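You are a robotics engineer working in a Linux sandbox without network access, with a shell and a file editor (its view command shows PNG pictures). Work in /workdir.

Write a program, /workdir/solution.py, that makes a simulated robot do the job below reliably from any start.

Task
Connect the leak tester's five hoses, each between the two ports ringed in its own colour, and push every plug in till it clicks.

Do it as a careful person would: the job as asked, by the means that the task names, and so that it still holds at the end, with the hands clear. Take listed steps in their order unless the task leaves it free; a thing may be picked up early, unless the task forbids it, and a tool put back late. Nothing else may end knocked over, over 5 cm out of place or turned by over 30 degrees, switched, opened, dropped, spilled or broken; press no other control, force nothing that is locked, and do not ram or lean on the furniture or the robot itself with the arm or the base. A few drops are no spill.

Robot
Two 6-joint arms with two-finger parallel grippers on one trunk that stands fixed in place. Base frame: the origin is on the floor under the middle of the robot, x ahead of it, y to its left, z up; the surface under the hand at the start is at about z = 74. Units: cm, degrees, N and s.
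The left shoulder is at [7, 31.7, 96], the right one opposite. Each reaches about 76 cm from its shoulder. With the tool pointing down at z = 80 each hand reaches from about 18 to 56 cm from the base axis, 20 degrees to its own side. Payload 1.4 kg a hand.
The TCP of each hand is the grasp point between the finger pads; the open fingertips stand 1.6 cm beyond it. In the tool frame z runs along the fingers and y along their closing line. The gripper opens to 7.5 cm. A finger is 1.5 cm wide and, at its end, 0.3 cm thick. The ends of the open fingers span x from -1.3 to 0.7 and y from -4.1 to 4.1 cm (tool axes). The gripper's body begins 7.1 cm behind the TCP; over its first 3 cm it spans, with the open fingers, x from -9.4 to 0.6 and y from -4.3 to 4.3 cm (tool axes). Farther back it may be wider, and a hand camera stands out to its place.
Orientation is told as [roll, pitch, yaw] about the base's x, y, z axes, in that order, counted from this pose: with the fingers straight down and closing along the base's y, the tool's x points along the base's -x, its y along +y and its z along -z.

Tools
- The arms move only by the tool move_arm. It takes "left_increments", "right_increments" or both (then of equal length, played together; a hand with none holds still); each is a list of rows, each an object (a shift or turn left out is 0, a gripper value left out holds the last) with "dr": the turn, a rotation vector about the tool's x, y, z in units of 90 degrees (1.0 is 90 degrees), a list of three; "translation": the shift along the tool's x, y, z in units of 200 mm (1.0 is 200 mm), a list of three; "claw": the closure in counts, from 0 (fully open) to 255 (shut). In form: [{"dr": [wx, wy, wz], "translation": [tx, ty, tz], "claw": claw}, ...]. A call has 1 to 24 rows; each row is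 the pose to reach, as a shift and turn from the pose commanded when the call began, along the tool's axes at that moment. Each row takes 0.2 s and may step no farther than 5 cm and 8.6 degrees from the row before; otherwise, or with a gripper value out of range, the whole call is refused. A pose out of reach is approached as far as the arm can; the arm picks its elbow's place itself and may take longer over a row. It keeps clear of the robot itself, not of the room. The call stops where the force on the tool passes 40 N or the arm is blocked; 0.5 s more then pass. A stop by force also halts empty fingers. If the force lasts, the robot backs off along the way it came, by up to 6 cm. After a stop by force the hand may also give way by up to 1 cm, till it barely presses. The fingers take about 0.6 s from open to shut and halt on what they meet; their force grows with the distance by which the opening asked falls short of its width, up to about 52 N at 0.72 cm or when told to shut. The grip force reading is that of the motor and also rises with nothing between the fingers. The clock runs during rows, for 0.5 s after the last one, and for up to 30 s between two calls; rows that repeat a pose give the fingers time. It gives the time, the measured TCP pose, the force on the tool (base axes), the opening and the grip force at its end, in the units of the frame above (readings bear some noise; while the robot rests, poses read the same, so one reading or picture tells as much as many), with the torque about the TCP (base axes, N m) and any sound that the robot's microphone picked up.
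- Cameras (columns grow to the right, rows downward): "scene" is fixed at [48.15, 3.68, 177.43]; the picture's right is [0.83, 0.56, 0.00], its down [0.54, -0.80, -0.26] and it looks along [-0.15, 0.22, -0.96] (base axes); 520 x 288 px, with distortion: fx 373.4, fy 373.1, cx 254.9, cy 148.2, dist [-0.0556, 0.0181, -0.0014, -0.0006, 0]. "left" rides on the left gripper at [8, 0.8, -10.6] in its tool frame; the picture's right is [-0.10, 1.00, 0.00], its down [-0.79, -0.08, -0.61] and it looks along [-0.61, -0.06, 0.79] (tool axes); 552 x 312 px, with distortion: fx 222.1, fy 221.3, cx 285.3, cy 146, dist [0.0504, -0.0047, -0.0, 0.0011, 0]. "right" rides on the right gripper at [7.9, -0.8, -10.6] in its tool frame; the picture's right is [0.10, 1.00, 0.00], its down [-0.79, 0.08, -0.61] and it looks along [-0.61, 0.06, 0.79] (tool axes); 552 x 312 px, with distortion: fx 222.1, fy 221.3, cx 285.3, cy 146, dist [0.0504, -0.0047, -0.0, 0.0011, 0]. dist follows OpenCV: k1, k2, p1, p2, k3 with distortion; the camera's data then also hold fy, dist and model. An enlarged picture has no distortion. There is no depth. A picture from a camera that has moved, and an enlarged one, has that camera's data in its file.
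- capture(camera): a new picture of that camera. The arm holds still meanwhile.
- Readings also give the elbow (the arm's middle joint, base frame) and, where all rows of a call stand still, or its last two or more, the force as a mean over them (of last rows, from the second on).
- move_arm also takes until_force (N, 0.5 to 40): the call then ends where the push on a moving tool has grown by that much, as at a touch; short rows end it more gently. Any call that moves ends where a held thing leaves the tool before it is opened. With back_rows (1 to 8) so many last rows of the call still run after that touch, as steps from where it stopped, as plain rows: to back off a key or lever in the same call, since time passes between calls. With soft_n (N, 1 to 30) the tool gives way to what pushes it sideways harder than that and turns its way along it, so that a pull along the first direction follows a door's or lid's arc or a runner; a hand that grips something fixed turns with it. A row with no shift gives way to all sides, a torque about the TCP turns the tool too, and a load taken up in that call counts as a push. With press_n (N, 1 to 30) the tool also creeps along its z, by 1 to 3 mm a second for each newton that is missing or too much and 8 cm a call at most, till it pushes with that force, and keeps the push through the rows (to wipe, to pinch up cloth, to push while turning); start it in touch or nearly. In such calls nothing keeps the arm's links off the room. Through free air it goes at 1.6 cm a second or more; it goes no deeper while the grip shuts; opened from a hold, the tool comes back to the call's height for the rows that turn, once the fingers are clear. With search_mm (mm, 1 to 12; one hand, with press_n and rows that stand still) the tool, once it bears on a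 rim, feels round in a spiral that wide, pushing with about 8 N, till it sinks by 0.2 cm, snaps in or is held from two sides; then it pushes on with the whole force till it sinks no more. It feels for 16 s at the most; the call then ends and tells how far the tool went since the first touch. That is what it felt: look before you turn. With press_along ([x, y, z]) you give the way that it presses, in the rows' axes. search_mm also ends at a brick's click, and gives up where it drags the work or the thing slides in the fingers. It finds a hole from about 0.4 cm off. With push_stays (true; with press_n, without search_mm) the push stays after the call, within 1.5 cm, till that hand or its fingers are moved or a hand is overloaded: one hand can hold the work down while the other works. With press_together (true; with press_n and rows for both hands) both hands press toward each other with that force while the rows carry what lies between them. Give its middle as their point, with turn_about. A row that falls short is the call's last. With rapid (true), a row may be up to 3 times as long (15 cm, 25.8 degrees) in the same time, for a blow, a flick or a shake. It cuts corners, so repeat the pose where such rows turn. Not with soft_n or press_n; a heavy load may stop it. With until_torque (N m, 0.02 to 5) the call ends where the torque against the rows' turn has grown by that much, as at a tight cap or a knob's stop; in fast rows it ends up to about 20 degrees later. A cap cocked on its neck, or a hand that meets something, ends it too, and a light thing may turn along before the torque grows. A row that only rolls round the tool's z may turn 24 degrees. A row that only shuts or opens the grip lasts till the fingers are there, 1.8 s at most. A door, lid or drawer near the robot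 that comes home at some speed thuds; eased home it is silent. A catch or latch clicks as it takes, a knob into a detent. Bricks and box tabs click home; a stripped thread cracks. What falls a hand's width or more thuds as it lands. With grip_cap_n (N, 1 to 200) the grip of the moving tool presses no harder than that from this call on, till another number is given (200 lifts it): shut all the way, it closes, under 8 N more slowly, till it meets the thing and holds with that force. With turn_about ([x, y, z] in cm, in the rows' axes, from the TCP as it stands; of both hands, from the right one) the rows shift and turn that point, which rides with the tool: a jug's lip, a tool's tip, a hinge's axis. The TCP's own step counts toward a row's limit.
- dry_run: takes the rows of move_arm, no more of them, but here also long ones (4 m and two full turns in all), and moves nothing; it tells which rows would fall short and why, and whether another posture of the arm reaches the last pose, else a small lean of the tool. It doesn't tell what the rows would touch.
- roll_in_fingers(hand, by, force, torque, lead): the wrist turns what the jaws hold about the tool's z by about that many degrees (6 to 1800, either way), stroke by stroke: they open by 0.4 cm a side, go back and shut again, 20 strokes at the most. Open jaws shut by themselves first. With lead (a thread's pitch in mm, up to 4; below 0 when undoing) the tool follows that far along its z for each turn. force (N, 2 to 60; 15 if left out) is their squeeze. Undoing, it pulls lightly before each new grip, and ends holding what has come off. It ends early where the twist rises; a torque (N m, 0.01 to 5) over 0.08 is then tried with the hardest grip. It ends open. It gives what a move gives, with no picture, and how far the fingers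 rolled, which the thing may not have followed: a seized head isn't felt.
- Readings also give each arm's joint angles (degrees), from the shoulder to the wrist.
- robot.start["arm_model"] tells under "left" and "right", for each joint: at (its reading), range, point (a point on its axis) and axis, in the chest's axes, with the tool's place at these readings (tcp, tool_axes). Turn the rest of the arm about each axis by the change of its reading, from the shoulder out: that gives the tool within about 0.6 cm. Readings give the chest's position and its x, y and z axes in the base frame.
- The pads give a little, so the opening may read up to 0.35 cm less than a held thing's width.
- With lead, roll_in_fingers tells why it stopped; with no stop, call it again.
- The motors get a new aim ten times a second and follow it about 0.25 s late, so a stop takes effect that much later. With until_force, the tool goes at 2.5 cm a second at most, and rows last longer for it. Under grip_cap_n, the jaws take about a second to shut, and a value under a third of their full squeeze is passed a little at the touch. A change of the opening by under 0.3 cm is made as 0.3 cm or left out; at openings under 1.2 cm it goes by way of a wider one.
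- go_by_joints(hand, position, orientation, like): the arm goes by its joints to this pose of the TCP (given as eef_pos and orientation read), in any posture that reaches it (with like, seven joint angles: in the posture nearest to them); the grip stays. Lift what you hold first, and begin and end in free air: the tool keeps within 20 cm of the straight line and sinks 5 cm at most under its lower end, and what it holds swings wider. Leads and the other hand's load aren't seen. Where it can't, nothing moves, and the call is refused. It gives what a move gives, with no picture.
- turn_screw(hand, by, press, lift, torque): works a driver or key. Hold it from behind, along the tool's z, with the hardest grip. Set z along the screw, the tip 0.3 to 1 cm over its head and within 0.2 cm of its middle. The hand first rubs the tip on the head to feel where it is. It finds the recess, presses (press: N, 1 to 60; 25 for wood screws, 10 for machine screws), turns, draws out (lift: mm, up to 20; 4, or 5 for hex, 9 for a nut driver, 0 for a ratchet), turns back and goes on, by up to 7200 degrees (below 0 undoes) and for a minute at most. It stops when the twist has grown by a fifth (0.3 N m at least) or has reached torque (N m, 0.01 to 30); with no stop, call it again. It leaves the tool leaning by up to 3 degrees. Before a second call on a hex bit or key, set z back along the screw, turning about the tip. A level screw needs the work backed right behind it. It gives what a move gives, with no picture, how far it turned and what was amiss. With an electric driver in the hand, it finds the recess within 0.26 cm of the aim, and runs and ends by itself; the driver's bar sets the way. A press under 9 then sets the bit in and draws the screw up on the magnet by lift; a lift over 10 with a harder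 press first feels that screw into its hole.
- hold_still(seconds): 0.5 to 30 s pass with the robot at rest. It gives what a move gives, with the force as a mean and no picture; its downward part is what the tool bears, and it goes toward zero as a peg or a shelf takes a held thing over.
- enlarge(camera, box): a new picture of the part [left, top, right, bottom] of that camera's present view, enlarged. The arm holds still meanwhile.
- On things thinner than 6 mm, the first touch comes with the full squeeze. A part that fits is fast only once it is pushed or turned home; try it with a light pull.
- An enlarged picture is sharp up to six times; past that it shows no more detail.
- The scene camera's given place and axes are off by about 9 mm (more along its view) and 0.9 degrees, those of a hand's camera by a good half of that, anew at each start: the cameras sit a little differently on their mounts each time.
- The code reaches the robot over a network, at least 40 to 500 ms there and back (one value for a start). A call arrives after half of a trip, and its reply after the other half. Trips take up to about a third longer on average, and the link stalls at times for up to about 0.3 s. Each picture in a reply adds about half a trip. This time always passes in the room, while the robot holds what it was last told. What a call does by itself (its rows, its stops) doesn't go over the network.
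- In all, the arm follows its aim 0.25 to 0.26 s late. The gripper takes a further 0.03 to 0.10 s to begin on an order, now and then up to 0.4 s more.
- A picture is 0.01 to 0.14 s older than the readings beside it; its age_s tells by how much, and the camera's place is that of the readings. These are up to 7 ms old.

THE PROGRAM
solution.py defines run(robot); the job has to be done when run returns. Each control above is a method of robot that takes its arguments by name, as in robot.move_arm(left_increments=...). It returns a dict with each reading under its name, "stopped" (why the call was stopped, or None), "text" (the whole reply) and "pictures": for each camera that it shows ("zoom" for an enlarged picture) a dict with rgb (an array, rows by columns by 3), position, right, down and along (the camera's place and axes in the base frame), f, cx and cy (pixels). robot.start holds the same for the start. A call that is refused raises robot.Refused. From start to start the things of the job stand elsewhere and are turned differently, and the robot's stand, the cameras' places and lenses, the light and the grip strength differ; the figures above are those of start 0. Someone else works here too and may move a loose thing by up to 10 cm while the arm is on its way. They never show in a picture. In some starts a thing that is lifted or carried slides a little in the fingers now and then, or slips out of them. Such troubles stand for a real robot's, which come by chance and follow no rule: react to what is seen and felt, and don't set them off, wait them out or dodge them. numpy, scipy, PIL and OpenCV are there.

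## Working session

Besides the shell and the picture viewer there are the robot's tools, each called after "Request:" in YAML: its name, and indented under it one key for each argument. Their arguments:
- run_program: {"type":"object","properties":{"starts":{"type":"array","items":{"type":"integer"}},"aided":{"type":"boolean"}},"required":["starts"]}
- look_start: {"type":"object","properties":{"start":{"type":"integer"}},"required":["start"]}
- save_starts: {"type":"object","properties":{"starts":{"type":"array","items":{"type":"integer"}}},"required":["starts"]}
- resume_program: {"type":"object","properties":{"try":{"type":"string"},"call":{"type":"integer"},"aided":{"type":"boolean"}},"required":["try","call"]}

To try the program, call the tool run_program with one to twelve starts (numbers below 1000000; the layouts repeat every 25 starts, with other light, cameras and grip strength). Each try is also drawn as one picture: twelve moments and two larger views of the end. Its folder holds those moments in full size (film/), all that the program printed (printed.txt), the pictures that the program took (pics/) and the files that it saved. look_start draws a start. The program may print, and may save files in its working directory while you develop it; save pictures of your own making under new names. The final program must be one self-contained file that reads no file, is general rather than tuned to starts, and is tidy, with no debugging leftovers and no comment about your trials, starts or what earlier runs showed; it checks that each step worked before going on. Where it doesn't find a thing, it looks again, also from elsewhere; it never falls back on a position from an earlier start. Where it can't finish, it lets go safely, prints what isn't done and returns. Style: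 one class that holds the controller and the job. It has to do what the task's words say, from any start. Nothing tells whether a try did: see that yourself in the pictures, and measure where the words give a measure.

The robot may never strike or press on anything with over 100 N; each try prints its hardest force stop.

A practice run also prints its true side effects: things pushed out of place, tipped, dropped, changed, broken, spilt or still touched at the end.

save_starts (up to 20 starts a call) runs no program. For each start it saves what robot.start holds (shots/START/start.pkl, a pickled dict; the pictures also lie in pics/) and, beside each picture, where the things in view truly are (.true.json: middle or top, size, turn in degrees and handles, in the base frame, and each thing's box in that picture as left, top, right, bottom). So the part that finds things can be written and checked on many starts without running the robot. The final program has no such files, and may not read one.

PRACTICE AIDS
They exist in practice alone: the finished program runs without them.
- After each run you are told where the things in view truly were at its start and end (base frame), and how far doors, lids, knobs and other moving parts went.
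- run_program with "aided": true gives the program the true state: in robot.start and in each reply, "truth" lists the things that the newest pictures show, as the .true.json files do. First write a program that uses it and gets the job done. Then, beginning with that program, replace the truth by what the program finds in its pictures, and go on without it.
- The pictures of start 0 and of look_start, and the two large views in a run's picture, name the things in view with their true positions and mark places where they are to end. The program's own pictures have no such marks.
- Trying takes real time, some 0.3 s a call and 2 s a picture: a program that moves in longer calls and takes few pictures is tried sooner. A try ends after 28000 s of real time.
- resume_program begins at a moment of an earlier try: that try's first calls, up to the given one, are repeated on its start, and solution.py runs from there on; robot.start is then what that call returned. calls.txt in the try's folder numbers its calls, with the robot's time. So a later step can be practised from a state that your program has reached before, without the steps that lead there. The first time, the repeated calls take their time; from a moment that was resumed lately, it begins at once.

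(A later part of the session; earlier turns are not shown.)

```bash
cd /workdir/dev; cat plug.py; cat dbg.py x5.py
```

```text
def ramp(value, none, full):
    return np.clip((value - none) / (full - none), 0, 1)


def likeness(view, colour):
    """How surely each pixel of a white-balanced view has a hose's colour, from 0 to 1."""
    hue, saturation, value = cv2.split(cv2.cvtColor(cv2.GaussianBlur(view.rgb, (0, 0), .8) / 255, cv2.COLOR_RGB2HSV))
    if colour == 'white':
        sure = ramp(saturation, .115, .045) * ramp(value / np.median(value), .5, .75)
    else:
        middle, spread = dict(red=(0, 14), yellow=(47, 9), green=(135, 35), blue=(218, 22))[colour]
        sure = ramp(saturation, .22, .48) * ramp(np.abs(wrap(hue - middle)), spread + 8, spread) * ramp(value, .05, .12)
    return np.float32(sure)


def spot_sleeves(view, sure, height):
    """Pixels at the middles of blobs that are about as thick as a plug's sleeve at a height."""
    depth = cv2.distanceTransform(np.uint8(sure > .5), cv2.DIST_L2, cv2.DIST_MASK_PRECISE) - .5
    pixels = np.stack(np.meshgrid(np.arange(sure.shape[1]), np.arange(sure.shape[0])), -1)
    away = (on_plane(view, pixels, height) - view.origin) @ view.axes[:, 2]
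    radius = depth * away / view.f
    labels, count = ndimage.label(radius > .64 * SLEEVE_RADIUS)
    spots = []
    for k, box in enumerate(ndimage.find_objects(labels)):
        core = np.where(labels[box] == k + 1, radius[box], 0)
        extent = np.hypot(*core.shape) * away[box].mean() / view.f
        if .72 * SLEEVE_RADIUS < core.max() < 1.9 * SLEEVE_RADIUS and extent < 9:
            weight = np.maximum(core - .75 * core.max(), 0)[..., None]
            spots.append((pixels[box] * weight).sum((0, 1)) / weight.sum())
    return spots


def outline_axes(view, middles, axes):
    """For each plug: its tip direction, the way to its outline's side and the way that its front end bulges."""
    to_camera = view.origin - middles
    side = np.cross(axes, to_camera)
    side /= np.linalg.norm(side, axis=1)[:, None] + 1e-9
    return np.stack([axes, side, np.cross(side, axes) * -np.sign((axes * to_camera).sum(1))[:, None]], 1)


def score_plugs(view, sure, middles, axes):
    """How well plugs with these sleeve middles and tip directions suit a view: 1.5 at best."""
    frames = outline_axes(view, middles, axes)

    def shown(places):
        return sample(sure, project(view, middles[:, None] + np.array(places, float) @ frames))

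    inside = shown([(s, t, 0) for s in (-1.05, -.5, 0, .5, 1.05) for t in (-.5, 0, .5)]
                   + [(s * 1.15, t, s * .3) for s in (-1, 1) for t in (-.42, .42)])
    outside = shown([(s, t, 0) for s in (-1.1, -.4, .4, 1.1) for t in (-.95, .95)]
                    + [(s * 1.6, t, s * .5) for s in (-1, 1) for t in (-.62, .62)] * 2)
    hose = shown([(s, t, 0) for s in (-2.5, -3, -3.5) for t in (-.25, 0, .25)]).reshape(-1, 3, 3).max(2)
    ahead = shown([(s, 0, .3) for s in (3, 3.5)])
    return inside.mean(1) - outside.mean(1) + .5 * (hose.mean(1) - ahead.mean(1))


def directions(dips, step=10):
    return np.array([level(h) * cos(radians(dip)) - UP * sin(radians(dip)) for dip in dips for h in range(0, 360, step)])


def resting_height(axes):
    """Height of the sleeve's middle over a level floor that the plug touches."""
    down, flat = np.abs(axes[..., 2]), np.hypot(axes[..., 0], axes[..., 1])
    return np.maximum(SLEEVE_MIDDLE * down + NIPPLE_RADIUS * flat, (SLEEVE_MIDDLE - SLEEVE_FRONT) * down + SLEEVE_RADIUS * flat)


def spot_plugs(view, colour, table, dips=(0,)):
    """Score, sleeve middle and tip direction of the plugs that a view seems to show resting on the table."""
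    sure = likeness(view, colour)
    axes = np.repeat(directions(dips), 3, 0)
    slides = np.resize([-.3, 0, .3], len(axes))[:, None] * axes
    found = []
    for pixel in spot_sleeves(view, sure, table + 1):
        middles = on_plane(view, pixel, table + resting_height(axes)[:, None]) + slides
        scores = score_plugs(view, sure, middles, axes)
        best = np.argmax(scores)
        if scores[best] > .85 and in_frame(view, pixel, 6):
            found.append((scores[best], middles[best], axes[best]))
    return sorted(found, key=lambda plug: -plug[0])


def plug_axes(axis):
    """Rows: the tip direction and two directions across it."""
    across = unit(cross(axis, UP if abs(axis[2]) < .8 else level(0)))
    return np.array([axis, across, cross(axis, across)])


def sleeve_outline(view, middle, axis, count=56):
    """Points of the sleeve's outline in the plug's own axes, their pixels and their outward normals."""
    half = SLEEVE_MIDDLE - SLEEVE_FRONT
    around = np.linspace(0, 2 * np.pi, 48, endpoint=False)
    rims = np.concatenate([np.c_[np.full(48, s * (half - inset)), radius * np.cos(around), radius * np.sin(around)]
                           for s in (-1, 1) for inset, radius in ((0, SLEEVE_RADIUS - .1), (.1, SLEEVE_RADIUS))])
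    pixels = project(view, middle + rims @ plug_axes(axis))
    hull = cv2.convexHull(np.float32(pixels), returnPoints=False).ravel()
    hull = np.r_[hull, hull[0]]
    edges = np.diff(pixels[hull], axis=0)
    lengths = np.linalg.norm(edges, axis=1) + 1e-9
    along = np.r_[0, np.cumsum(lengths)]
    stations = (np.arange(count) + .5) / count * along[-1]
    k = np.searchsorted(along, stations) - 1
    local = rims[hull[k]] + (rims[hull[k + 1]] - rims[hull[k]]) * ((stations - along[k]) / lengths[k])[:, None]
    normals = edges[k][:, ::-1] * [1, -1] / lengths[k, None]
    outline = project(view, middle + local @ plug_axes(axis))
    return local, outline, normals * np.sign(((outline - outline.mean(0)) * normals).sum())


def fit_plug(views, images, middle, axis, reaches, prior, play=0.):
    """Fits the sleeve's outline to edges. Gives its middle, its tip direction and the share of the outline found.

    prior(middle, axis) gives further weighted misses; each view may be off by about play cm.
    """
    share = 0.
    for reach in reaches:
        own, marks = plug_axes(axis), []
        for view, image in zip(views, images):
            local, pixels, normals = sleeve_outline(view, middle, axis)
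            scale = view.f / ((middle - view.origin) @ view.axes[:, 2])
            offsets, slopes = find_edges(image, pixels, normals, max(reach * scale, 1.5))
            side = own @ unit(cross(axis, view.origin - middle))
            near_end = local[:, 0] * (axis @ (view.origin - middle)) > 0
            hidden = (np.abs(local @ side) < .45) & (near_end | (image.ndim == 2))
            weight = ramp(slopes, *((.02, .1) if image.ndim == 2 else (2, 8))) * in_frame(view, pixels)
            marks.append((view, local[~hidden], (pixels + normals * offsets[:, None])[~hidden], normals[~hidden], weight[~hidden], scale))

        def posed(x):
            return middle + x[:3], own @ from_vector(x[3] * own[1] + x[4] * own[2]).T

        def gaps(x):
            place, axes = posed(x)
            return [((project(view, place + local @ axes) - edge) * normals).sum(1) / scale + play * normals @ x[5 + 2 * k:7 + 2 * k]
                    for k, (view, local, edge, normals, _, scale) in enumerate(marks)]

        def misses(x):
            place, axes = posed(x)
            fits = [np.arcsinh(gap / noise) * mark[4] for gap, mark in zip(gaps(x), marks)]
            return np.concatenate([np.sign(f) * np.sqrt(2 * np.log1p(f * f / 2)) for f in fits] + [x[5:], prior(place, axes[0])])

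        noise = max(reach / 4, .02)
        x = least_squares(misses, np.zeros(5 + 2 * len(views)), x_scale=[.1] * 3 + [3] * 2 + [1] * 2 * len(views), max_nfev=12).x
        share = np.mean([np.mean((np.abs(gap) < .05 + .7 / mark[5]) * (mark[4] > .3)) for gap, mark in zip(gaps(x), marks)])
        middle, axis = posed(x)[0], posed(x)[1][0]
    return middle, axis, share


def meet(lines):
    """Point nearest to two lines, each a point and a direction, and the gap between them."""
    (a, u), (b, v) = lines
    s, t = np.linalg.lstsq(np.c_[u, -v], b - a, rcond=None)[0]
    return (a + s * u + b + t * v) / 2, norm(a + s * u - b - t * v)


def refine_plug(views, colour, middle, axis, table):
    """Fits a plug that rests on the table or above it."""
    resting = middle[2] < table + resting_height(axis) + .5

    def prior(place, way):
        height = place[2] - table - resting_height(way)
        return [min(height, 0) / .05, resting * height / .15, resting * (abs(axis[2]) < .2) * way[2] / .1]

    return fit_plug(views, [likeness(view, colour) for view in views], middle, axis, (.4, .15), prior, .1)[:2]


def match_plug(views, colour, guess, table):
    """Sleeve middle and tip direction of a plug that two of the views show near a guess, or None."""
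    sures = [likeness(view, colour) for view in views]
    lines = [[(view.origin, rays(view, pixel)) for pixel in spot_sleeves(view, sure, guess[2])] for view, sure in zip(views, sures)]
    axes = np.repeat(directions((0, 15, 30, 45, 60, 75, -15)), 3, 0)
    slides = np.resize([-.3, 0, .3], len(axes))[:, None] * axes
    best = None
    for i, j in combinations(range(len(views)), 2):
        for pair in product(lines[i], lines[j]):
            middle, gap = meet(pair)
            if gap > 1 or not table - .5 < middle[2] < table + 16 or norm(middle - guess) > 14:
                continue
            scores = (score_plugs(views[i], sures[i], middle + slides, axes) + score_plugs(views[j], sures[j], middle + slides, axes)) / 2
            k = np.argmax(scores)
            merit = scores[k] - .02 * norm(middle - guess)
            if scores[k] > .7 and (best is None or merit > best[0]):
                best = merit, [views[i], views[j]], middle + slides[k], axes[k]
    return best and refine_plug(best[1], colour, *best[2:], table)


def lean(axis):
    """Angle of a direction in tool axes from the fingers' own, towards the camera."""
    return degrees(atan2(axis[0], axis[2]))


def held_edges(view, tips, axes):
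    """Pixels and normals of the edges of plugs that are held between the fingers."""
    side = np.cross(axes, view.origin - tips)
    side /= np.linalg.norm(side, axis=1)[:, None]
    frames = np.stack([-axes, np.cross(side, axes), side], 1)
    places, radii, angles, on_rim = HELD_EDGES.T
    pixels, further = (project(view, tips[:, None] + np.c_[s, radii * np.cos(a), radii * np.sin(a)] @ frames)
                       for s, a in ((places, np.radians(angles)), (places + .05 * (1 - on_rim), np.radians(angles + 3 * on_rim))))
    normals = (further - pixels)[..., ::-1] * [1, -1]
    return pixels, normals / np.linalg.norm(normals, axis=2, keepdims=True)


def refine_held(view, image, tip, angle):
    """Fits a held plug's edges. Gives the share of them that was found, the tip and the tip direction."""
    x = np.r_[tip, angle, 0, 0]
    on_rim = HELD_EDGES[:, 3] > 0
    covered = np.sign(HELD_EDGES[:, 2]) * ~on_rim * (HELD_EDGES[:, 1] > .6)

    def axis_of(x):
        return turn((1, 0, 0), x[4]) @ turn((0, 1, 0), x[3]) @ UP

    def gaps(x):
        return ((held_edges(view, x[None, :3], axis_of(x)[None])[0][0] - edges) * normals).sum(1) + x[5] * covered

    def misses(x):
        fits = gaps(x) * weights / (reach / 5)
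        off_pad = cross(x[:3] - PAD, axis_of(x))[1] - .3 * axis_of(x)[2]
        return np.r_[np.sign(fits) * np.sqrt(2 * np.log1p(fits ** 2 / 2)), x[1] / .3, x[4] / 1.5, x[5] / .7, off_pad / .13]

    for reach in (4, 3, 2, 2):
        pixels, normals = (part[0] for part in held_edges(view, x[None, :3], axis_of(x)[None]))
        offsets, steps = find_edges(image, pixels, normals, reach)
        edges, weights = pixels + normals * offsets[:, None], ramp(steps, 1, 4) * in_frame(view, pixels)
        x = least_squares(misses, x, x_scale=[.1] * 3 + [2] * 3, max_nfev=8).x
    found = (np.abs(gaps(x)) < 1) & (weights > .3)
    return min(found.mean(), found[on_rim].mean()), x[:3], axis_of(x)


def fit_held(view, colour, expected):
    """Tip and tip direction of the plug between the fingers, from a view in tool axes; None if it doesn't show."""
    image = 60 * np.log(view.rgb + 12)
    slopes = [cv2.Sobel(cv2.GaussianBlur(image, (0, 0), 1.3), -1, *way) / 8 for way in ((1, 0), (0, 1))]
    leans = np.arange(max(expected - 35, -15), min(expected + 35, 90), 2.5)
    grid = np.array(list(product(leans, np.arange(1.5, 3.9, .08), (0, .3, .6))))
    if not len(grid):
        return None
    axes, across = (np.c_[np.sin(angles), 0 * angles, np.cos(angles)] for angles in np.radians([grid[:, 0], grid[:, 0] - 90]))
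    tips = PAD + grid[:, 1:2] * axes + grid[:, 2:] * across
    pixels, normals = held_edges(view, tips, axes)
    steps = np.linalg.norm(sample(slopes[0], pixels) * normals[..., :1] + sample(slopes[1], pixels) * normals[..., 1:], axis=2)
    facing = np.cross(axes, [0, -1, 0])[:, None] * np.array([[.7], [.7], [.7], [.4], [.4]])
    shown = sample(likeness(view, colour), project(view, tips[:, None] - axes[:, None] * np.array([[1.5], [2.5], [3.6], [.3], [4.3]]) + facing))
    scores = np.sqrt(ramp(steps, 1, 12)).mean(1) + shown @ [.06, .06, .06, -.04, -.04]
    fits = []
    for _ in range(3):
        best = np.argmax(scores)
        share, tip, axis = refine_held(view, image, tips[best], grid[best, 0])
        fits.append((share + scores[best], share, tip, axis))
        scores[(np.abs(grid[:, 0] - grid[best, 0]) < 7) & (np.abs(grid[:, 1] - grid[best, 1]) < .3)] = -1
    merit, share, tip, axis = max(fits, key=lambda fit: fit[0])
    say('held', colour, 'score', round(merit - share, 2), 'share', round(share, 2), 'tip', tip, 'lean', np.array([lean(axis), -degrees(asin(axis[1]))]))  #dbg
    return (tip, axis) if share > .55 else None


import pickle, traceback, os, time
T0e = os.times().elapsed
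np.set_printoptions(precision=2, suppress=True, linewidth=200)
LOG = open('log.txt', 'w')
SIDE = False
def say(*a): print(*a, file=LOG, flush=True)
class Counted:
    def __init__(s, robot, n=0): s.robot, s.n, s.start, s.Refused = robot, n, robot.start, robot.Refused
    def __getattr__(s, name):
        f = getattr(s.robot, name)
        def call(**k):
            s.n += 1
            return f(**k)
        return call
def _trace(self, tag):
    r = self.reply; heard = [l for l in r['text'].split('\n') if not l.startswith(('left', 'right', 'chest', 'clock', 'truth', 'stopped', 'stops so'))]
    pad = self.p + self.R @ PAD
    say('  .', self.robot.n, 't', r['clock'], 'w', round(os.times().elapsed - T0e), 'pad', self.tester_local(pad) if self.tester else pad, 'lag', (self.read_pose(r)[0] - self.command[0]).round(1), 'F', r[self.side + '_ft_force'], 'op', self.opening, 'q', self.q.round(0), r['stopped'] or '', *heard)
def _seen(self, r):
    self.truth = r.get('truth', [])
    say('  . pic', self.robot.n)
def _keep(self, tag, view, **more):
    d = dict(tag=tag, rgb=np.uint8(np.clip(view.rgb, 0, 255)), f=view.f, centre=view.centre, origin=view.origin, axes=view.axes, p=self.p, R=self.R, opening=self.opening,
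             tester=self.tester, table=self.table, seated=set(self.seated), truth=getattr(self, 'truth', []), n=self.robot.n, **more)
    pickle.dump(d, open('data.pkl', 'ab'))
def _side(self, P, w=45):
    if not SIDE: return
    c = self.scene; u, v = (lambda l: np.array([c['cx'], c['cy']]) + c['f'] * l[:2] / l[2])(np.array([c['right'], c['down'], c['along']]) @ (P - c['position']))
    u, v = np.clip(u, w, 520 - w), np.clip(v, w * .56, 288 - w * .56)
    self.robot.enlarge(camera='scene', box=[int(u - w), int(v - w * .56), int(u + w), int(v + w * .56)]); say('  . side', self.robot.n)
def _mark(self):
    say('== mark', self.robot.n, sorted(self.seated))
    pickle.dump({k: v for k, v in self.__dict__.items() if k != 'robot'}, open('state_%d.pkl' % self.robot.n, 'wb'))
HoseJob.trace, HoseJob.seen, HoseJob.keep, HoseJob.side_view, HoseJob.mark = _trace, _seen, _keep, _side, _mark
def begin(robot, resume=None):
    j = HoseJob(Counted(robot))
    if resume:
        j.__dict__.update(pickle.load(open('/workdir/runs/%s/state_%d.pkl' % resume, 'rb'))); j.robot.n = resume[1]
    else:
        j.scene = {k: np.array(v) for k, v in robot.start['pictures']['scene'].items() if k in ('cx', 'cy', 'f', 'right', 'down', 'along', 'position')}
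    return j
LIMIT = 4
def run(robot):
    global SIDE
    j = begin(robot)
    SIDE = j.scene['along'][2] > -.75
    try:
        j.work()
    except Exception: say(traceback.format_exc())
```

```bash
cd /workdir/dev; cat see.py; cat l.sh mk.sh raw.sh v.py p.py load.py; ls ../runs | tail -12
```

```text
# ---------------------------------------------------------------- pictures

def project(view, points):
    local = (points - view.origin) @ view.axes
    return view.centre + view.f * local[..., :2] / np.maximum(local[..., 2:], .1)


def rays(view, pixels):
    local = (np.asarray(pixels, float) - view.centre) / view.f
    return np.concatenate([local, np.ones_like(local[..., :1])], -1) @ view.axes.T


def on_plane(view, pixels, height):
    way = rays(view, pixels)
    return view.origin + way * (height - view.origin[2]) / np.minimum(way[..., 2:], -.05)


def sample(image, pixels):
    flat = np.asarray(pixels, np.float32).reshape(-1, pixels.shape[-2], 2)
    values = cv2.remap(image, flat, None, cv2.INTER_LINEAR, borderMode=cv2.BORDER_REPLICATE)
    return values.reshape(pixels.shape[:-1] + image.shape[2:])


def in_frame(view, pixels, margin=2):
    return ((pixels > margin) & (pixels < np.array(view.rgb.shape[1::-1]) - 1 - margin)).all(-1)


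def tint(rgb, colour):
    """How strongly each pixel shows a colour; white is told by brightness."""
    r, g, b = np.moveaxis(rgb, -1, 0)
    if colour == 'white':
        return np.minimum(np.minimum(r, g), b) / 255
    excess = {'red': r - np.maximum(g, b), 'yellow': np.minimum(r, g) - b, 'green': g - np.maximum(r, b), 'blue': b - r}
    return excess[colour] / (r + g + b + 30)


def name_colour(rgb):
    hue, saturation, _ = cv2.cvtColor(np.float32([[rgb]]) / 255, cv2.COLOR_RGB2HSV)[0, 0]
    if saturation < .22:
        return 'white'
    return 'red' if hue < 22 or hue > 330 else 'yellow' if hue < 75 else 'green' if hue < 180 else 'blue'


def find_edges(image, pixels, normals, reach):
    """Offset along each normal to the sharpest step, and that step's slope per pixel.

    In a grey image only steps that fall along the normal count.
    """
    steps = np.arange(-np.ceil(reach) - 1, np.ceil(reach) + 1.1, .5)
    profiles = sample(image, pixels[:, None] + normals[:, None] * steps[:, None])
    slope = 2 * ndimage.gaussian_filter1d(profiles, 1.6, axis=1, order=1, mode='nearest')
    slope = np.linalg.norm(slope, axis=2) if slope.ndim == 3 else np.maximum(-slope, 0)
    best = 1 + np.argmax((slope * np.exp(-.5 * (steps / reach) ** 2))[:, 1:-1], 1)
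    before, peak, after = (slope[np.arange(len(best)), best + k] for k in (-1, 0, 1))
    shift = np.clip((after - before) / np.maximum(4 * peak - 2 * (before + after), 1e-6), -1, 1)
    return steps[best] + shift / 2, peak


def spot_rings(rgb):
    """Colour and ellipse of each ring that shows whole."""
    smooth = cv2.GaussianBlur(rgb, (0, 0), .7)
    levels = dict(red=(.13, .08), yellow=(.13, .09, .18), green=(.06, .035), blue=(.13, .08, .18), white=(.55, .45, .65, .35, .75))
    rings = []
    for colour in COLOURS:
        strength = tint(smooth, colour)
        for least in levels[colour]:
            contours, tree = cv2.findContours(np.uint8(strength > least), cv2.RETR_CCOMP, cv2.CHAIN_APPROX_NONE)
            for k, contour in enumerate(contours):
                if tree[0, k, 3] >= 0 or tree[0, k, 2] < 0 or len(contour) < 16:
                    continue
                area = cv2.contourArea(contour)
                middle, (a, b), angle = cv2.fitEllipse(contour)
                if area < 40 or min(a, b) < .3 * max(a, b) or abs(4 * area / (np.pi * a * b) - 1) > .06:
                    continue
                hole = max(cv2.contourArea(contours[j]) for j in np.flatnonzero(tree[0, :, 3] == k))
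                if not .08 < hole / area < .45 or any(norm(np.subtract(middle, other[0])) < 4 for _, other in rings):
                    continue
                inside = cv2.drawContours(np.zeros(strength.shape, np.uint8), [contour], 0, 1, -1) > 0
                if name_colour(np.median(smooth[inside & (strength > least)], 0)) == colour:
                    rings.append((colour, (middle, (a, b), angle)))
    return rings


def ring_middle(view, pixels):
    """Middle of the level ring whose rim shows at these pixels, and the share of them that fit."""
    way = rays(view, pixels)
    flat = way[:, :2] / -way[:, 2:]
    weight = np.ones(len(flat))
    for _ in range(8):
        fit = np.linalg.lstsq(np.c_[2 * flat, np.ones(len(flat))] * weight[:, None], (flat ** 2).sum(1) * weight, rcond=None)[0]
        radius = np.sqrt(max(fit[2] + fit[:2] @ fit[:2], 1e-9))
        miss = np.abs(np.linalg.norm(flat - fit[:2], axis=1) / radius - 1)
        weight = 1 / (1 + (miss / max(2 * np.median(miss), .005)) ** 2)
    return view.origin + RING_RADIUS / radius * np.r_[fit[:2], -1], np.mean(miss < .04)


def find_rings(view):
    """Colour and middle of each whole ring in a view."""
    found = []
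    around = np.linspace(0, 2 * np.pi, 40, endpoint=False)
    for colour, (middle, (a, b), angle) in spot_rings(view.rgb):
        spokes = np.c_[a / 2 * np.cos(around), b / 2 * np.sin(around)] @ turn(UP, angle)[:2, :2].T
        normals = spokes / np.linalg.norm(spokes, axis=1)[:, None]
        offsets, _ = find_edges(view.rgb, middle + spokes, normals, 2)
        rim = middle + spokes + normals * offsets[:, None]
        if rays(view, rim)[:, 2].max() < -.2:
            place, share = ring_middle(view, rim)
            if share > .6:
                found.append((colour, place))
    return found


def circle(middle, radius, count=40):
    return middle + radius * np.array([level(h) for h in np.linspace(0, 360, count, endpoint=False)])


def fit_tester(rings):
    """Origin, yaw and port colours of the tester, if the rings show enough of it."""
    if len(rings) < 6:
        return None
    places = np.array([place for _, place in rings])
    steps = [b - a for a, b in product(places, places) if abs(b[0] - a[0]) < 3.5 and 5 < b[1] - a[1] < 9]
    if len(steps) < 4:
        return None
    yaw = bearing(np.sum(steps, 0)) - 90
    local = places @ turn(UP, yaw)
    if np.ptp(local[:, 0]) < 5 or np.ptp(local[:, 1]) < 3.5 * PITCH:
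        return None
    keys = [(int(x > (local[:, 0].min() + local[:, 0].max()) / 2), round(4 * (y - local[:, 1].min()) / np.ptp(local[:, 1])))
            for x, y, _ in local]
    model = np.array([PORTS[key] for key in keys]) @ turn(UP, yaw).T
    origin = (places - model).mean(0)
    ports = {(key[0], colour): key for key, (colour, _) in zip(keys, rings)}
    if len(set(ports.values())) < len(rings) or np.abs(places - model - origin)[:, :2].max() > 2.5:
        return None
    return origin, yaw, ports


def fit_ring(view, colour, middle):
    """Middle of a ring near an expected place, from what shows of its rim; None if too little does."""
    scale = view.f / ((middle - view.origin) @ view.axes[:, 2])
    coarse, height = tint(view.rgb, colour), middle[2]
    for image, reach, least in ((coarse, .7, .01), (coarse, .3, .01), (view.rgb, .1, 3)):
        pixels = project(view, circle(middle, RING_RADIUS))
        normals = (np.roll(pixels, 1, 0) - np.roll(pixels, -1, 0))[:, ::-1] * [1, -1]
        normals *= np.sign(((pixels - pixels.mean(0)) * normals).sum()) / np.linalg.norm(normals, axis=1)[:, None]
        offsets, slopes = find_edges(image, pixels, normals, reach * scale)
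        rim = (pixels + normals * offsets[:, None])[(slopes > least) & in_frame(view, pixels)]
        if len(rim) < 16:
            return None

        def misses(x):
            return np.r_[np.linalg.norm(on_plane(view, rim, x[2]) - x, axis=1) - RING_RADIUS, (x[2] - height) * (.5 + 10 * (reach > .1))]

        fit = least_squares(misses, middle, loss='cauchy', f_scale=reach / 4)
        middle = fit.x
    return middle if np.sum(np.abs(fit.fun) < .06) > 20 and abs(middle[2] - height) < .6 else None
# compact log: l.sh run [from-pattern]
for d in /workdir/runs/$1*; do [ -n "$ONLY" ] && [ "${d##*start}" != "$ONLY" ] && continue; echo "#### $(basename $d) $(grep '^  \. [0-9]' $d/log.txt | tail -1 | cut -d' ' -f4-8)"; sed -n "/${2:-calibrated}/,\$p" $d/log.txt | grep -v -E "^  \. (side|pic)|^spotted|^  File|^    |^calibrated${SKIP:+|$SKIP}" | awk '/^  \. [0-9]/{n=$2; if ($0 ~ /stop|heard|short|left the|force/) {sub(/.*\] /,""); print n, $0}; next} {print n, $0}' | sed -E 's/np.float64//g; s/([0-9]\.[0-9][0-9])[0-9]+/\1/g; s/ +/ /g; s/\[ /[/g; s/ \]/]/g; s/ coarse.*//' | cut -c1-${W:-130}; done
cd /workdir/dev; cat geo.py parts.py see.py $( [ -f plug.py ] && echo plug.py ) core.py $( [ -f job.py ] && echo job.py ) dbg.py $1 > ../solution.py; python3 -m py_compile ../solution.py
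raw () 
{ 
    awk -v a=$2 -v b=$3 '/^  \. [0-9]/{n=$2} n>=a && n<=b' runs/$1/log.txt | grep -v -E "^  \. (side|pic)|^spotted" | sed -E 's/ w [0-9]+//; s/ +/ /g; s/\[ /[/g; s/ \]/]/g; s/\. /. /g' | cut -c1-170
}
cd /workdir; raw "$@"
exec(open('/workdir/dev/load.py').read())
# usage: run tags a-b cols scale
a,b=[int(x) for x in sys.argv[3].split('-')]
D=[v for v in load(sys.argv[1]) if v.tag in sys.argv[2].split(',') and a<=v.n<=b]
ims=[]
for v in D:
    im=np.uint8(255*(v.rgb/255)**.8);cv2.putText(im,'%s %d %s'%(v.run[4:],v.n,v.tag),(3,16),0,.6,(255,0,255),1,cv2.LINE_AA);ims.append(im)
sheet(ims[:20],int(sys.argv[4]),s=float(sys.argv[5]))
# usage: p.py run cols scale calls...   (a-b = range; montage of the pictures of these calls)
import sys,glob,re,cv2,numpy as np
run=glob.glob('/workdir/runs/'+sys.argv[1]+'*')[0];cols,s=int(sys.argv[2]),float(sys.argv[3])
ns=[int(m) for m in re.findall(r'\. (?:side|pic) (\d+)',open(run+'/log.txt').read())]
fs=sorted(glob.glob(run+'/pics/*zoom.png'),key=lambda f:int(f.split('/')[-1].split('_')[0]))
if len(fs)!=len(ns): print('count',len(fs),len(ns))
want=set()
for a in sys.argv[4:]:
    a=[int(v) for v in a.split('-')];want|=set(range(a[0],a[-1]+1))
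ims=[]
for n,f in zip(ns,fs):
    if n in want:
        im=cv2.resize(cv2.imread(f),None,fx=s,fy=s,interpolation=cv2.INTER_AREA);cv2.putText(im,str(n),(3,14),0,0.5,(255,0,255),1,cv2.LINE_AA);ims.append(im)
h=max(i.shape[0] for i in ims);w=max(i.shape[1] for i in ims);M=np.zeros(((len(ims)+cols-1)//cols*h,cols*w,3),np.uint8)
for k,im in enumerate(ims): M[k//cols*h:k//cols*h+im.shape[0],k%cols*w:k%cols*w+im.shape[1]]=im
cv2.imwrite('/workdir/tmp/a.png',M)
import sys,glob,json,pickle,re,os,time
exec(''.join(open('/workdir/dev/'+f).read() for f in ('geo.py','parts.py','see.py','plug.py') if os.path.exists('/workdir/dev/'+f)))
np.set_printoptions(precision=2,suppress=True,linewidth=170)
def load(*pats):
    out=[]
    for pat in pats:
      for d in sorted(glob.glob('/workdir/runs/'+pat+'/data.pkl')):
        f=open(d,'rb')
        while True:
            try: v=SimpleNamespace(**pickle.load(f))
            except EOFError: break
            v.rgb=np.float32(v.rgb);v.run=d.split('/')[-2];out.append(v)
    return out
def sheet(ims,cols,out='/workdir/tmp/a.png',s=1):
    ims=[cv2.resize(np.uint8(np.clip(i,0,255)),None,fx=s,fy=s,interpolation=cv2.INTER_AREA) for i in ims]
    ims=[i[...,::-1] if i.ndim==3 else np.dstack([i]*3) for i in ims]
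    h=max(i.shape[0] for i in ims);w=max(i.shape[1] for i in ims);M=np.zeros(((len(ims)+cols-1)//cols*h,cols*w,3),np.uint8)
    for k,i in enumerate(ims): M[k//cols*h:k//cols*h+i.shape[0],k%cols*w:k%cols*w+i.shape[1]]=i
    cv2.imwrite(out,M)
028_start10
028_start2
028_start24
028_start3
029_start11
029_start14
029_start16
029_start2
029_start20
029_start24
029_start3
029_start9
```

```bash
cd /workdir; W=150 sh dev/l.sh 029_start16; ONLY=9 W=150 sh dev/l.sh 029_start9
```

```text
#### 029_start16 209 t 279.3 w 481
30 == mark 31 []
38 measured blue [25.14 -1.09 -3.98] [0.02 -1. 0.]
40 hover 1.5 [-0. -0. 0.] shift [-0.03 0.13 0.]
43 grasp at [-0.1 0.03 0.25] dz -0.27
44 picked 1.33 [2.01 0. 2.08] 65
47 held blue score 0.96 share 0.81 tip [2.05 -0.04 2.3] lean [62.83 0.15]
53 pivot 1 45 3.2 short -0.11 dz 0.29
57 held blue score 0.95 share 0.63 tip [-0.57 -0.02 3.65] lean [2.79 0.15]
57 ring [0.28 -0.09 -0.26]
62 aimed [-0.03 -0.05 0.38]
63 push 3 [-0.11 0.01 -0.17] False
64 push 8 [-0.06 0.1 -0.49] False
65 push 15 [-0.09 0.12 -0.7] False
66 heard: snap
66 push 22 [-0.09 0.12 -1.2] True
69 == mark 70 [(1, 0)]
73 measured blue [29.73 -16.73 -2.72] [0.75 -0.16 -0.64]
75 hover 1.4 [-0. 0.3 0.] shift [0. 0. 0.]
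79 grasp at [-0.03 -0.06 -0.] dz 0.00
83 TROUBLE the blue plug was missed
85 == mark 85 [(1, 0)]
88 measured blue [31.69 -17.34 -3.14] [0.86 -0.24 -0.46]
90 hover 1.37 [-0. 0.3 0.] shift [0. 0. 0.]
95 grasp at [0.13 -0.05 0.04] dz -0.05
96 picked 1.31 [-2.37 0. 2.6] -52
103 pivot -1 -45 1.4 short 0.09 dz -0.2
107 held blue score 0.76 share 0.66 tip [-0.52 -0.05 4.39] lean [-5.48 0.32]
107 ring [0.17 -0.02 -0.12]
115 aimed [-0.03 -0.14 0.48]
116 push 3 [-0.01 0.11 -0.21] False
117 push 8 [0.06 0.14 -0.59] False
118 push 15 [0.04 0.14 -1.03] False
119 heard: snap
119 push 22 [0.03 0.13 -1.53] True
122 == mark 123 [(0, 1), (1, 0)]
130 measured green [26.4 -8.52 -3.97] [0.04 1. 0.]
132 hover 1.5 [-0. -0.15 0.] shift [-0. -0.13 0.]
136 grasp at [-0.19 0.09 0.34] dz -0.39
137 picked 1.33 [2.03 0. 2.08] 65
140 held green score 0.94 share 0.73 tip [2.18 0.01 2.23] lean [64.39 -1.22]
146 pivot 1 45 3.2 short -0.18 dz 0.41
150 held green score 1.02 share 0.76 tip [-0.16 -0.01 3.69] lean [7.99 0.06]
150 ring [0.08 0.17 -0.17]
153 aimed [-0.01 0.02 0.42]
154 push 3 [-0.12 -0.01 -0.15] False
155 push 8 [-0.06 -0.14 -0.53] False
156 push 15 [-0.09 -0.15 -0.81] False
157 heard: snap
157 push 22 [-0.16 -0.16 -1.25] True
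160 == mark 161 [(0, 1), (1, 0), (1, 4)]
182 TROUBLE no loose plug in sight: green
185 == mark 185 [(0, 1), (1, 0), (1, 4)]
206 TROUBLE no loose plug in sight: green
#### 029_start9 293 t 510.8 w 934
30 == mark 31 []
38 measured green [28.73 -9.2 -3.95] [0.08 1. 0.]
40 hover 1.5 [-0. -0.45 0.] shift [0.05 -0.39 0.]
43 grasp at [-0.17 0.12 0.29] dz -0.33
44 picked 1.33 [2.13 0. 2.13] 65
47 held green score 1.03 share 0.72 tip [2.17 -0.02 2.6] lean [63.46 0.08]
53 pivot 1 45 3.2 short -0.02 dz 0.17
58 held green score 0.95 share 0.6 tip [1.01 -0.05 3.69] lean [34.71 1.17]
58 ring [0.14 -0.02 -0.15]
66 aimed [0.13 -0.09 0.44]
67 push 3 [-0.17 0.15 -0.19] False
68 push 8 [-0.12 -0.03 -0.4] False
69 push 15 [-0.34 -0.18 -0.88] False
70 heard: snap
70 push 22 [-0.44 -0.25 -1.47] True
73 == mark 74 [(1, 4)]
79 measured green [19.42 12.36 5.49] [0.76 -0.03 -0.65]
81 hover 0.81 [-1.2 0.15 0.] shift [0. 0. 0.]
85 grasp at [-0.03 -0.04 -0.05] dz 0.05
89 TROUBLE the green plug was missed
91 == mark 91 [(1, 4)]
96 measured green [32.99 15.81 -3.75] [0.99 -0.05 -0.13]
98 hover 0.86 [0.9 0.3 0.] shift [1.33 -0.12 -0.]
103 grasp at [1.23 -0.76 -0.14] dz -0.63
104 picked 1.33 [-3.3 0. 3.57] -49
112 pivot -1 -45 1.4 short -0.62 dz -0.35
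116 held green score 0.57 share 0.39 tip [-0.28 -0.01 1.81] lean [-4.85 1.71]
116 ring [0.07 0.05 -0.11]
123 aimed [0.04 -0.02 0.51]
124 push 3 [-0.28 -0.31 -0.32] False
125 push 8 [-1.08 -0.65 -1.21] False
126 push 15 [-1.82 -1.29 -2.65] False
127 push 22 [-1.73 -1.37 -2.76] False
128 push 28 [-1.87 -1.29 -2.78] False
129 push 34 [-2.11 -1.61 -3.06] False
131 held green score 0.58 share 0.48 tip [-2.18 -0. 4.15] lean [-28.61 0.15]
131 ring [0.07 0.08 -0.12]
135 aimed [0.08 -0.02 0.42]
136 push 3 [-0.41 -0.17 -0.38] False
137 push 8 [-0.58 -0.42 -1.17] False
138 push 15 [-1.83 -1.31 -2.58] False
139 push 22 [-1.75 -1.22 -2.75] False
140 push 28 [-1.92 -1.47 -2.89] False
141 push 34 [-2.21 -1.48 -3.17] False
143 held green score 0.58 share 0.52 tip [-0.51 -0.04 1.8] lean [-11.62 2.12]
143 ring [0.1 0.03 -0.1]
148 aimed [0.01 -0.08 0.44]
149 push 3 [-0.41 -0.27 -0.41] False
150 push 8 [-0.73 -0.54 -0.94] False
151 push 15 [-1.63 -1.22 -2.54] False
152 push 22 [-1.53 -1.37 -2.85] False
153 push 28 [-1.76 -1.35 -2.98] False
154 push 34 [-2.02 -1.59 -3.24] False
156 held green score 0.55 share 0.36 tip [-3.04 0.02 5.27] lean [-31.17 -1.82]
156 ring [0.16 -0.05 -0.08]
159 aimed [-0.01 -0.05 0.46]
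160 push 3 [-0.24 -0.28 -0.31] False
161 push 8 [-0.74 -0.59 -0.8] False
162 push 15 [-1.57 -1.15 -2.36] False
163 push 22 [-1.81 -1.29 -2.89] False
164 push 28 [-2.05 -1.59 -3.12] False
165 push 34 [-2.2 -1.63 -3.33] False
167 held green score 0.52 share 0.36 tip [-0.37 -0.07 2.63] lean [-3.16 1.29]
167 ring [0.08 0.08 -0.07]
170 aimed [0.09 0.01 0.41]
171 push 3 [-0.5 -0.42 -0.5] False
172 push 8 [-0.71 -0.48 -0.94] False
173 push 15 [-1.53 -1.25 -2.56] False
174 push 22 [-1.66 -1.35 -2.97] False
175 push 28 [-1.92 -1.58 -3.27] False
176 push 34 [-2.08 -1.69 -3.38] False
178 held green score 0.55 share 0.39 tip [-2.34 0.01 3.31] lean [-29.58 -0.81]
178 ring [0.1 0.06 -0.11]
183 aimed [0.08 0. 0.45]
184 push 3 [-0.61 -0.34 -0.59] False
185 push 8 [-1.22 -0.71 -1.6] False
186 push 15 [-1.55 -1.24 -2.91] False
187 push 22 [-1.61 -1.18 -3.01] False
188 push 28 [-1.72 -1.35 -3.08] False
189 push 34 [-1.92 -1.51 -3.32] False
190 TROUBLE the green plug did not click
193 == mark 193 [(1, 4)]
206 measured green [26.79 1.64 -3.39] [0.81 -0.48 -0.35]
208 hover 1.13 [0.45 -0.3 0.] shift [0. 0. 0.]
211 grasp at [0.07 -0.06 -0.] dz -0.00
212 picked 1.29 [-2.66 0. 2.38] -60
219 pivot -1 -45 1.4 short -0.05 dz -0.05
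223 held green score 0.75 share 0.57 tip [-0.19 -0.13 3.86] lean [-2.46 1.86]
223 ring [0.08 0.05 -0.1]
227 aimed [-0.03 0.01 0.48]
228 push 3 [-0.18 -0.06 -0.25] False
229 push 8 [-0.16 -0.17 -0.58] False
230 push 15 [-0.17 -0.2 -0.86] False
231 heard: snap
231 push 22 [-0.16 -0.25 -1.28] True
234 == mark 235 [(0, 2), (1, 4)]
242 measured red [24. 12.46 -3.95] [-0.3 0.96 0.]
244 hover 1.5 [-0. -0. 0.] shift [0.08 0.09 0.]
248 grasp at [-0.03 -0.05 0.18] dz -0.17
249 picked 1.33 [2.05 0. 2.1] 65
252 held red score 0.95 share 0.78 tip [2. 0.01 2.56] lean [62.31 -0.96]
258 pivot 1 45 3.2 short -0.0 dz 0.26
263 held red score 1.04 share 0.73 tip [0.48 -0.02 3.98] lean [28.68 -0.04]
263 ring [0.15 0. -0.2]
271 aimed [0.02 -0.05 0.53]
272 push 3 [-0.39 -0.28 -0.13] False
273 push 8 [-0.51 -0.19 -0.2] False
274 push 15 [-0.55 -0.31 -0.28] False
275 push 22 [-0.96 -0.68 -0.7] False
276 push 28 [-1.12 -0.77 -0.9] False
277 push 34 [-1.22 -0.8 -1.] False
279 held red score 1.03 share 0.73 tip [0.5 -0.02 3.98] lean [29.26 -0.14]
279 ring [0.13 0.07 -0.13]
283 aimed [0.06 -0.01 0.46]
284 push 3 [-0.37 -0.25 -0.2] False
285 push 8 [-0.45 -0.22 -0.26] False
286 push 15 [-0.5 -0.41 -0.36] False
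287 push 22 [-0.96 -0.75 -0.86] False
288 push 28 [-1.03 -0.84 -1.] False
289 stopped in row 5 (left hand): the force on the tool passed its limit at 41 N (the readings are from after the stop); the commanded pose is now the
289 TROUBLE the arm stopped: stopped in row 5 (left hand): the force on the tool passed its limit at 41 N (the readings are from after the stop); the 
```

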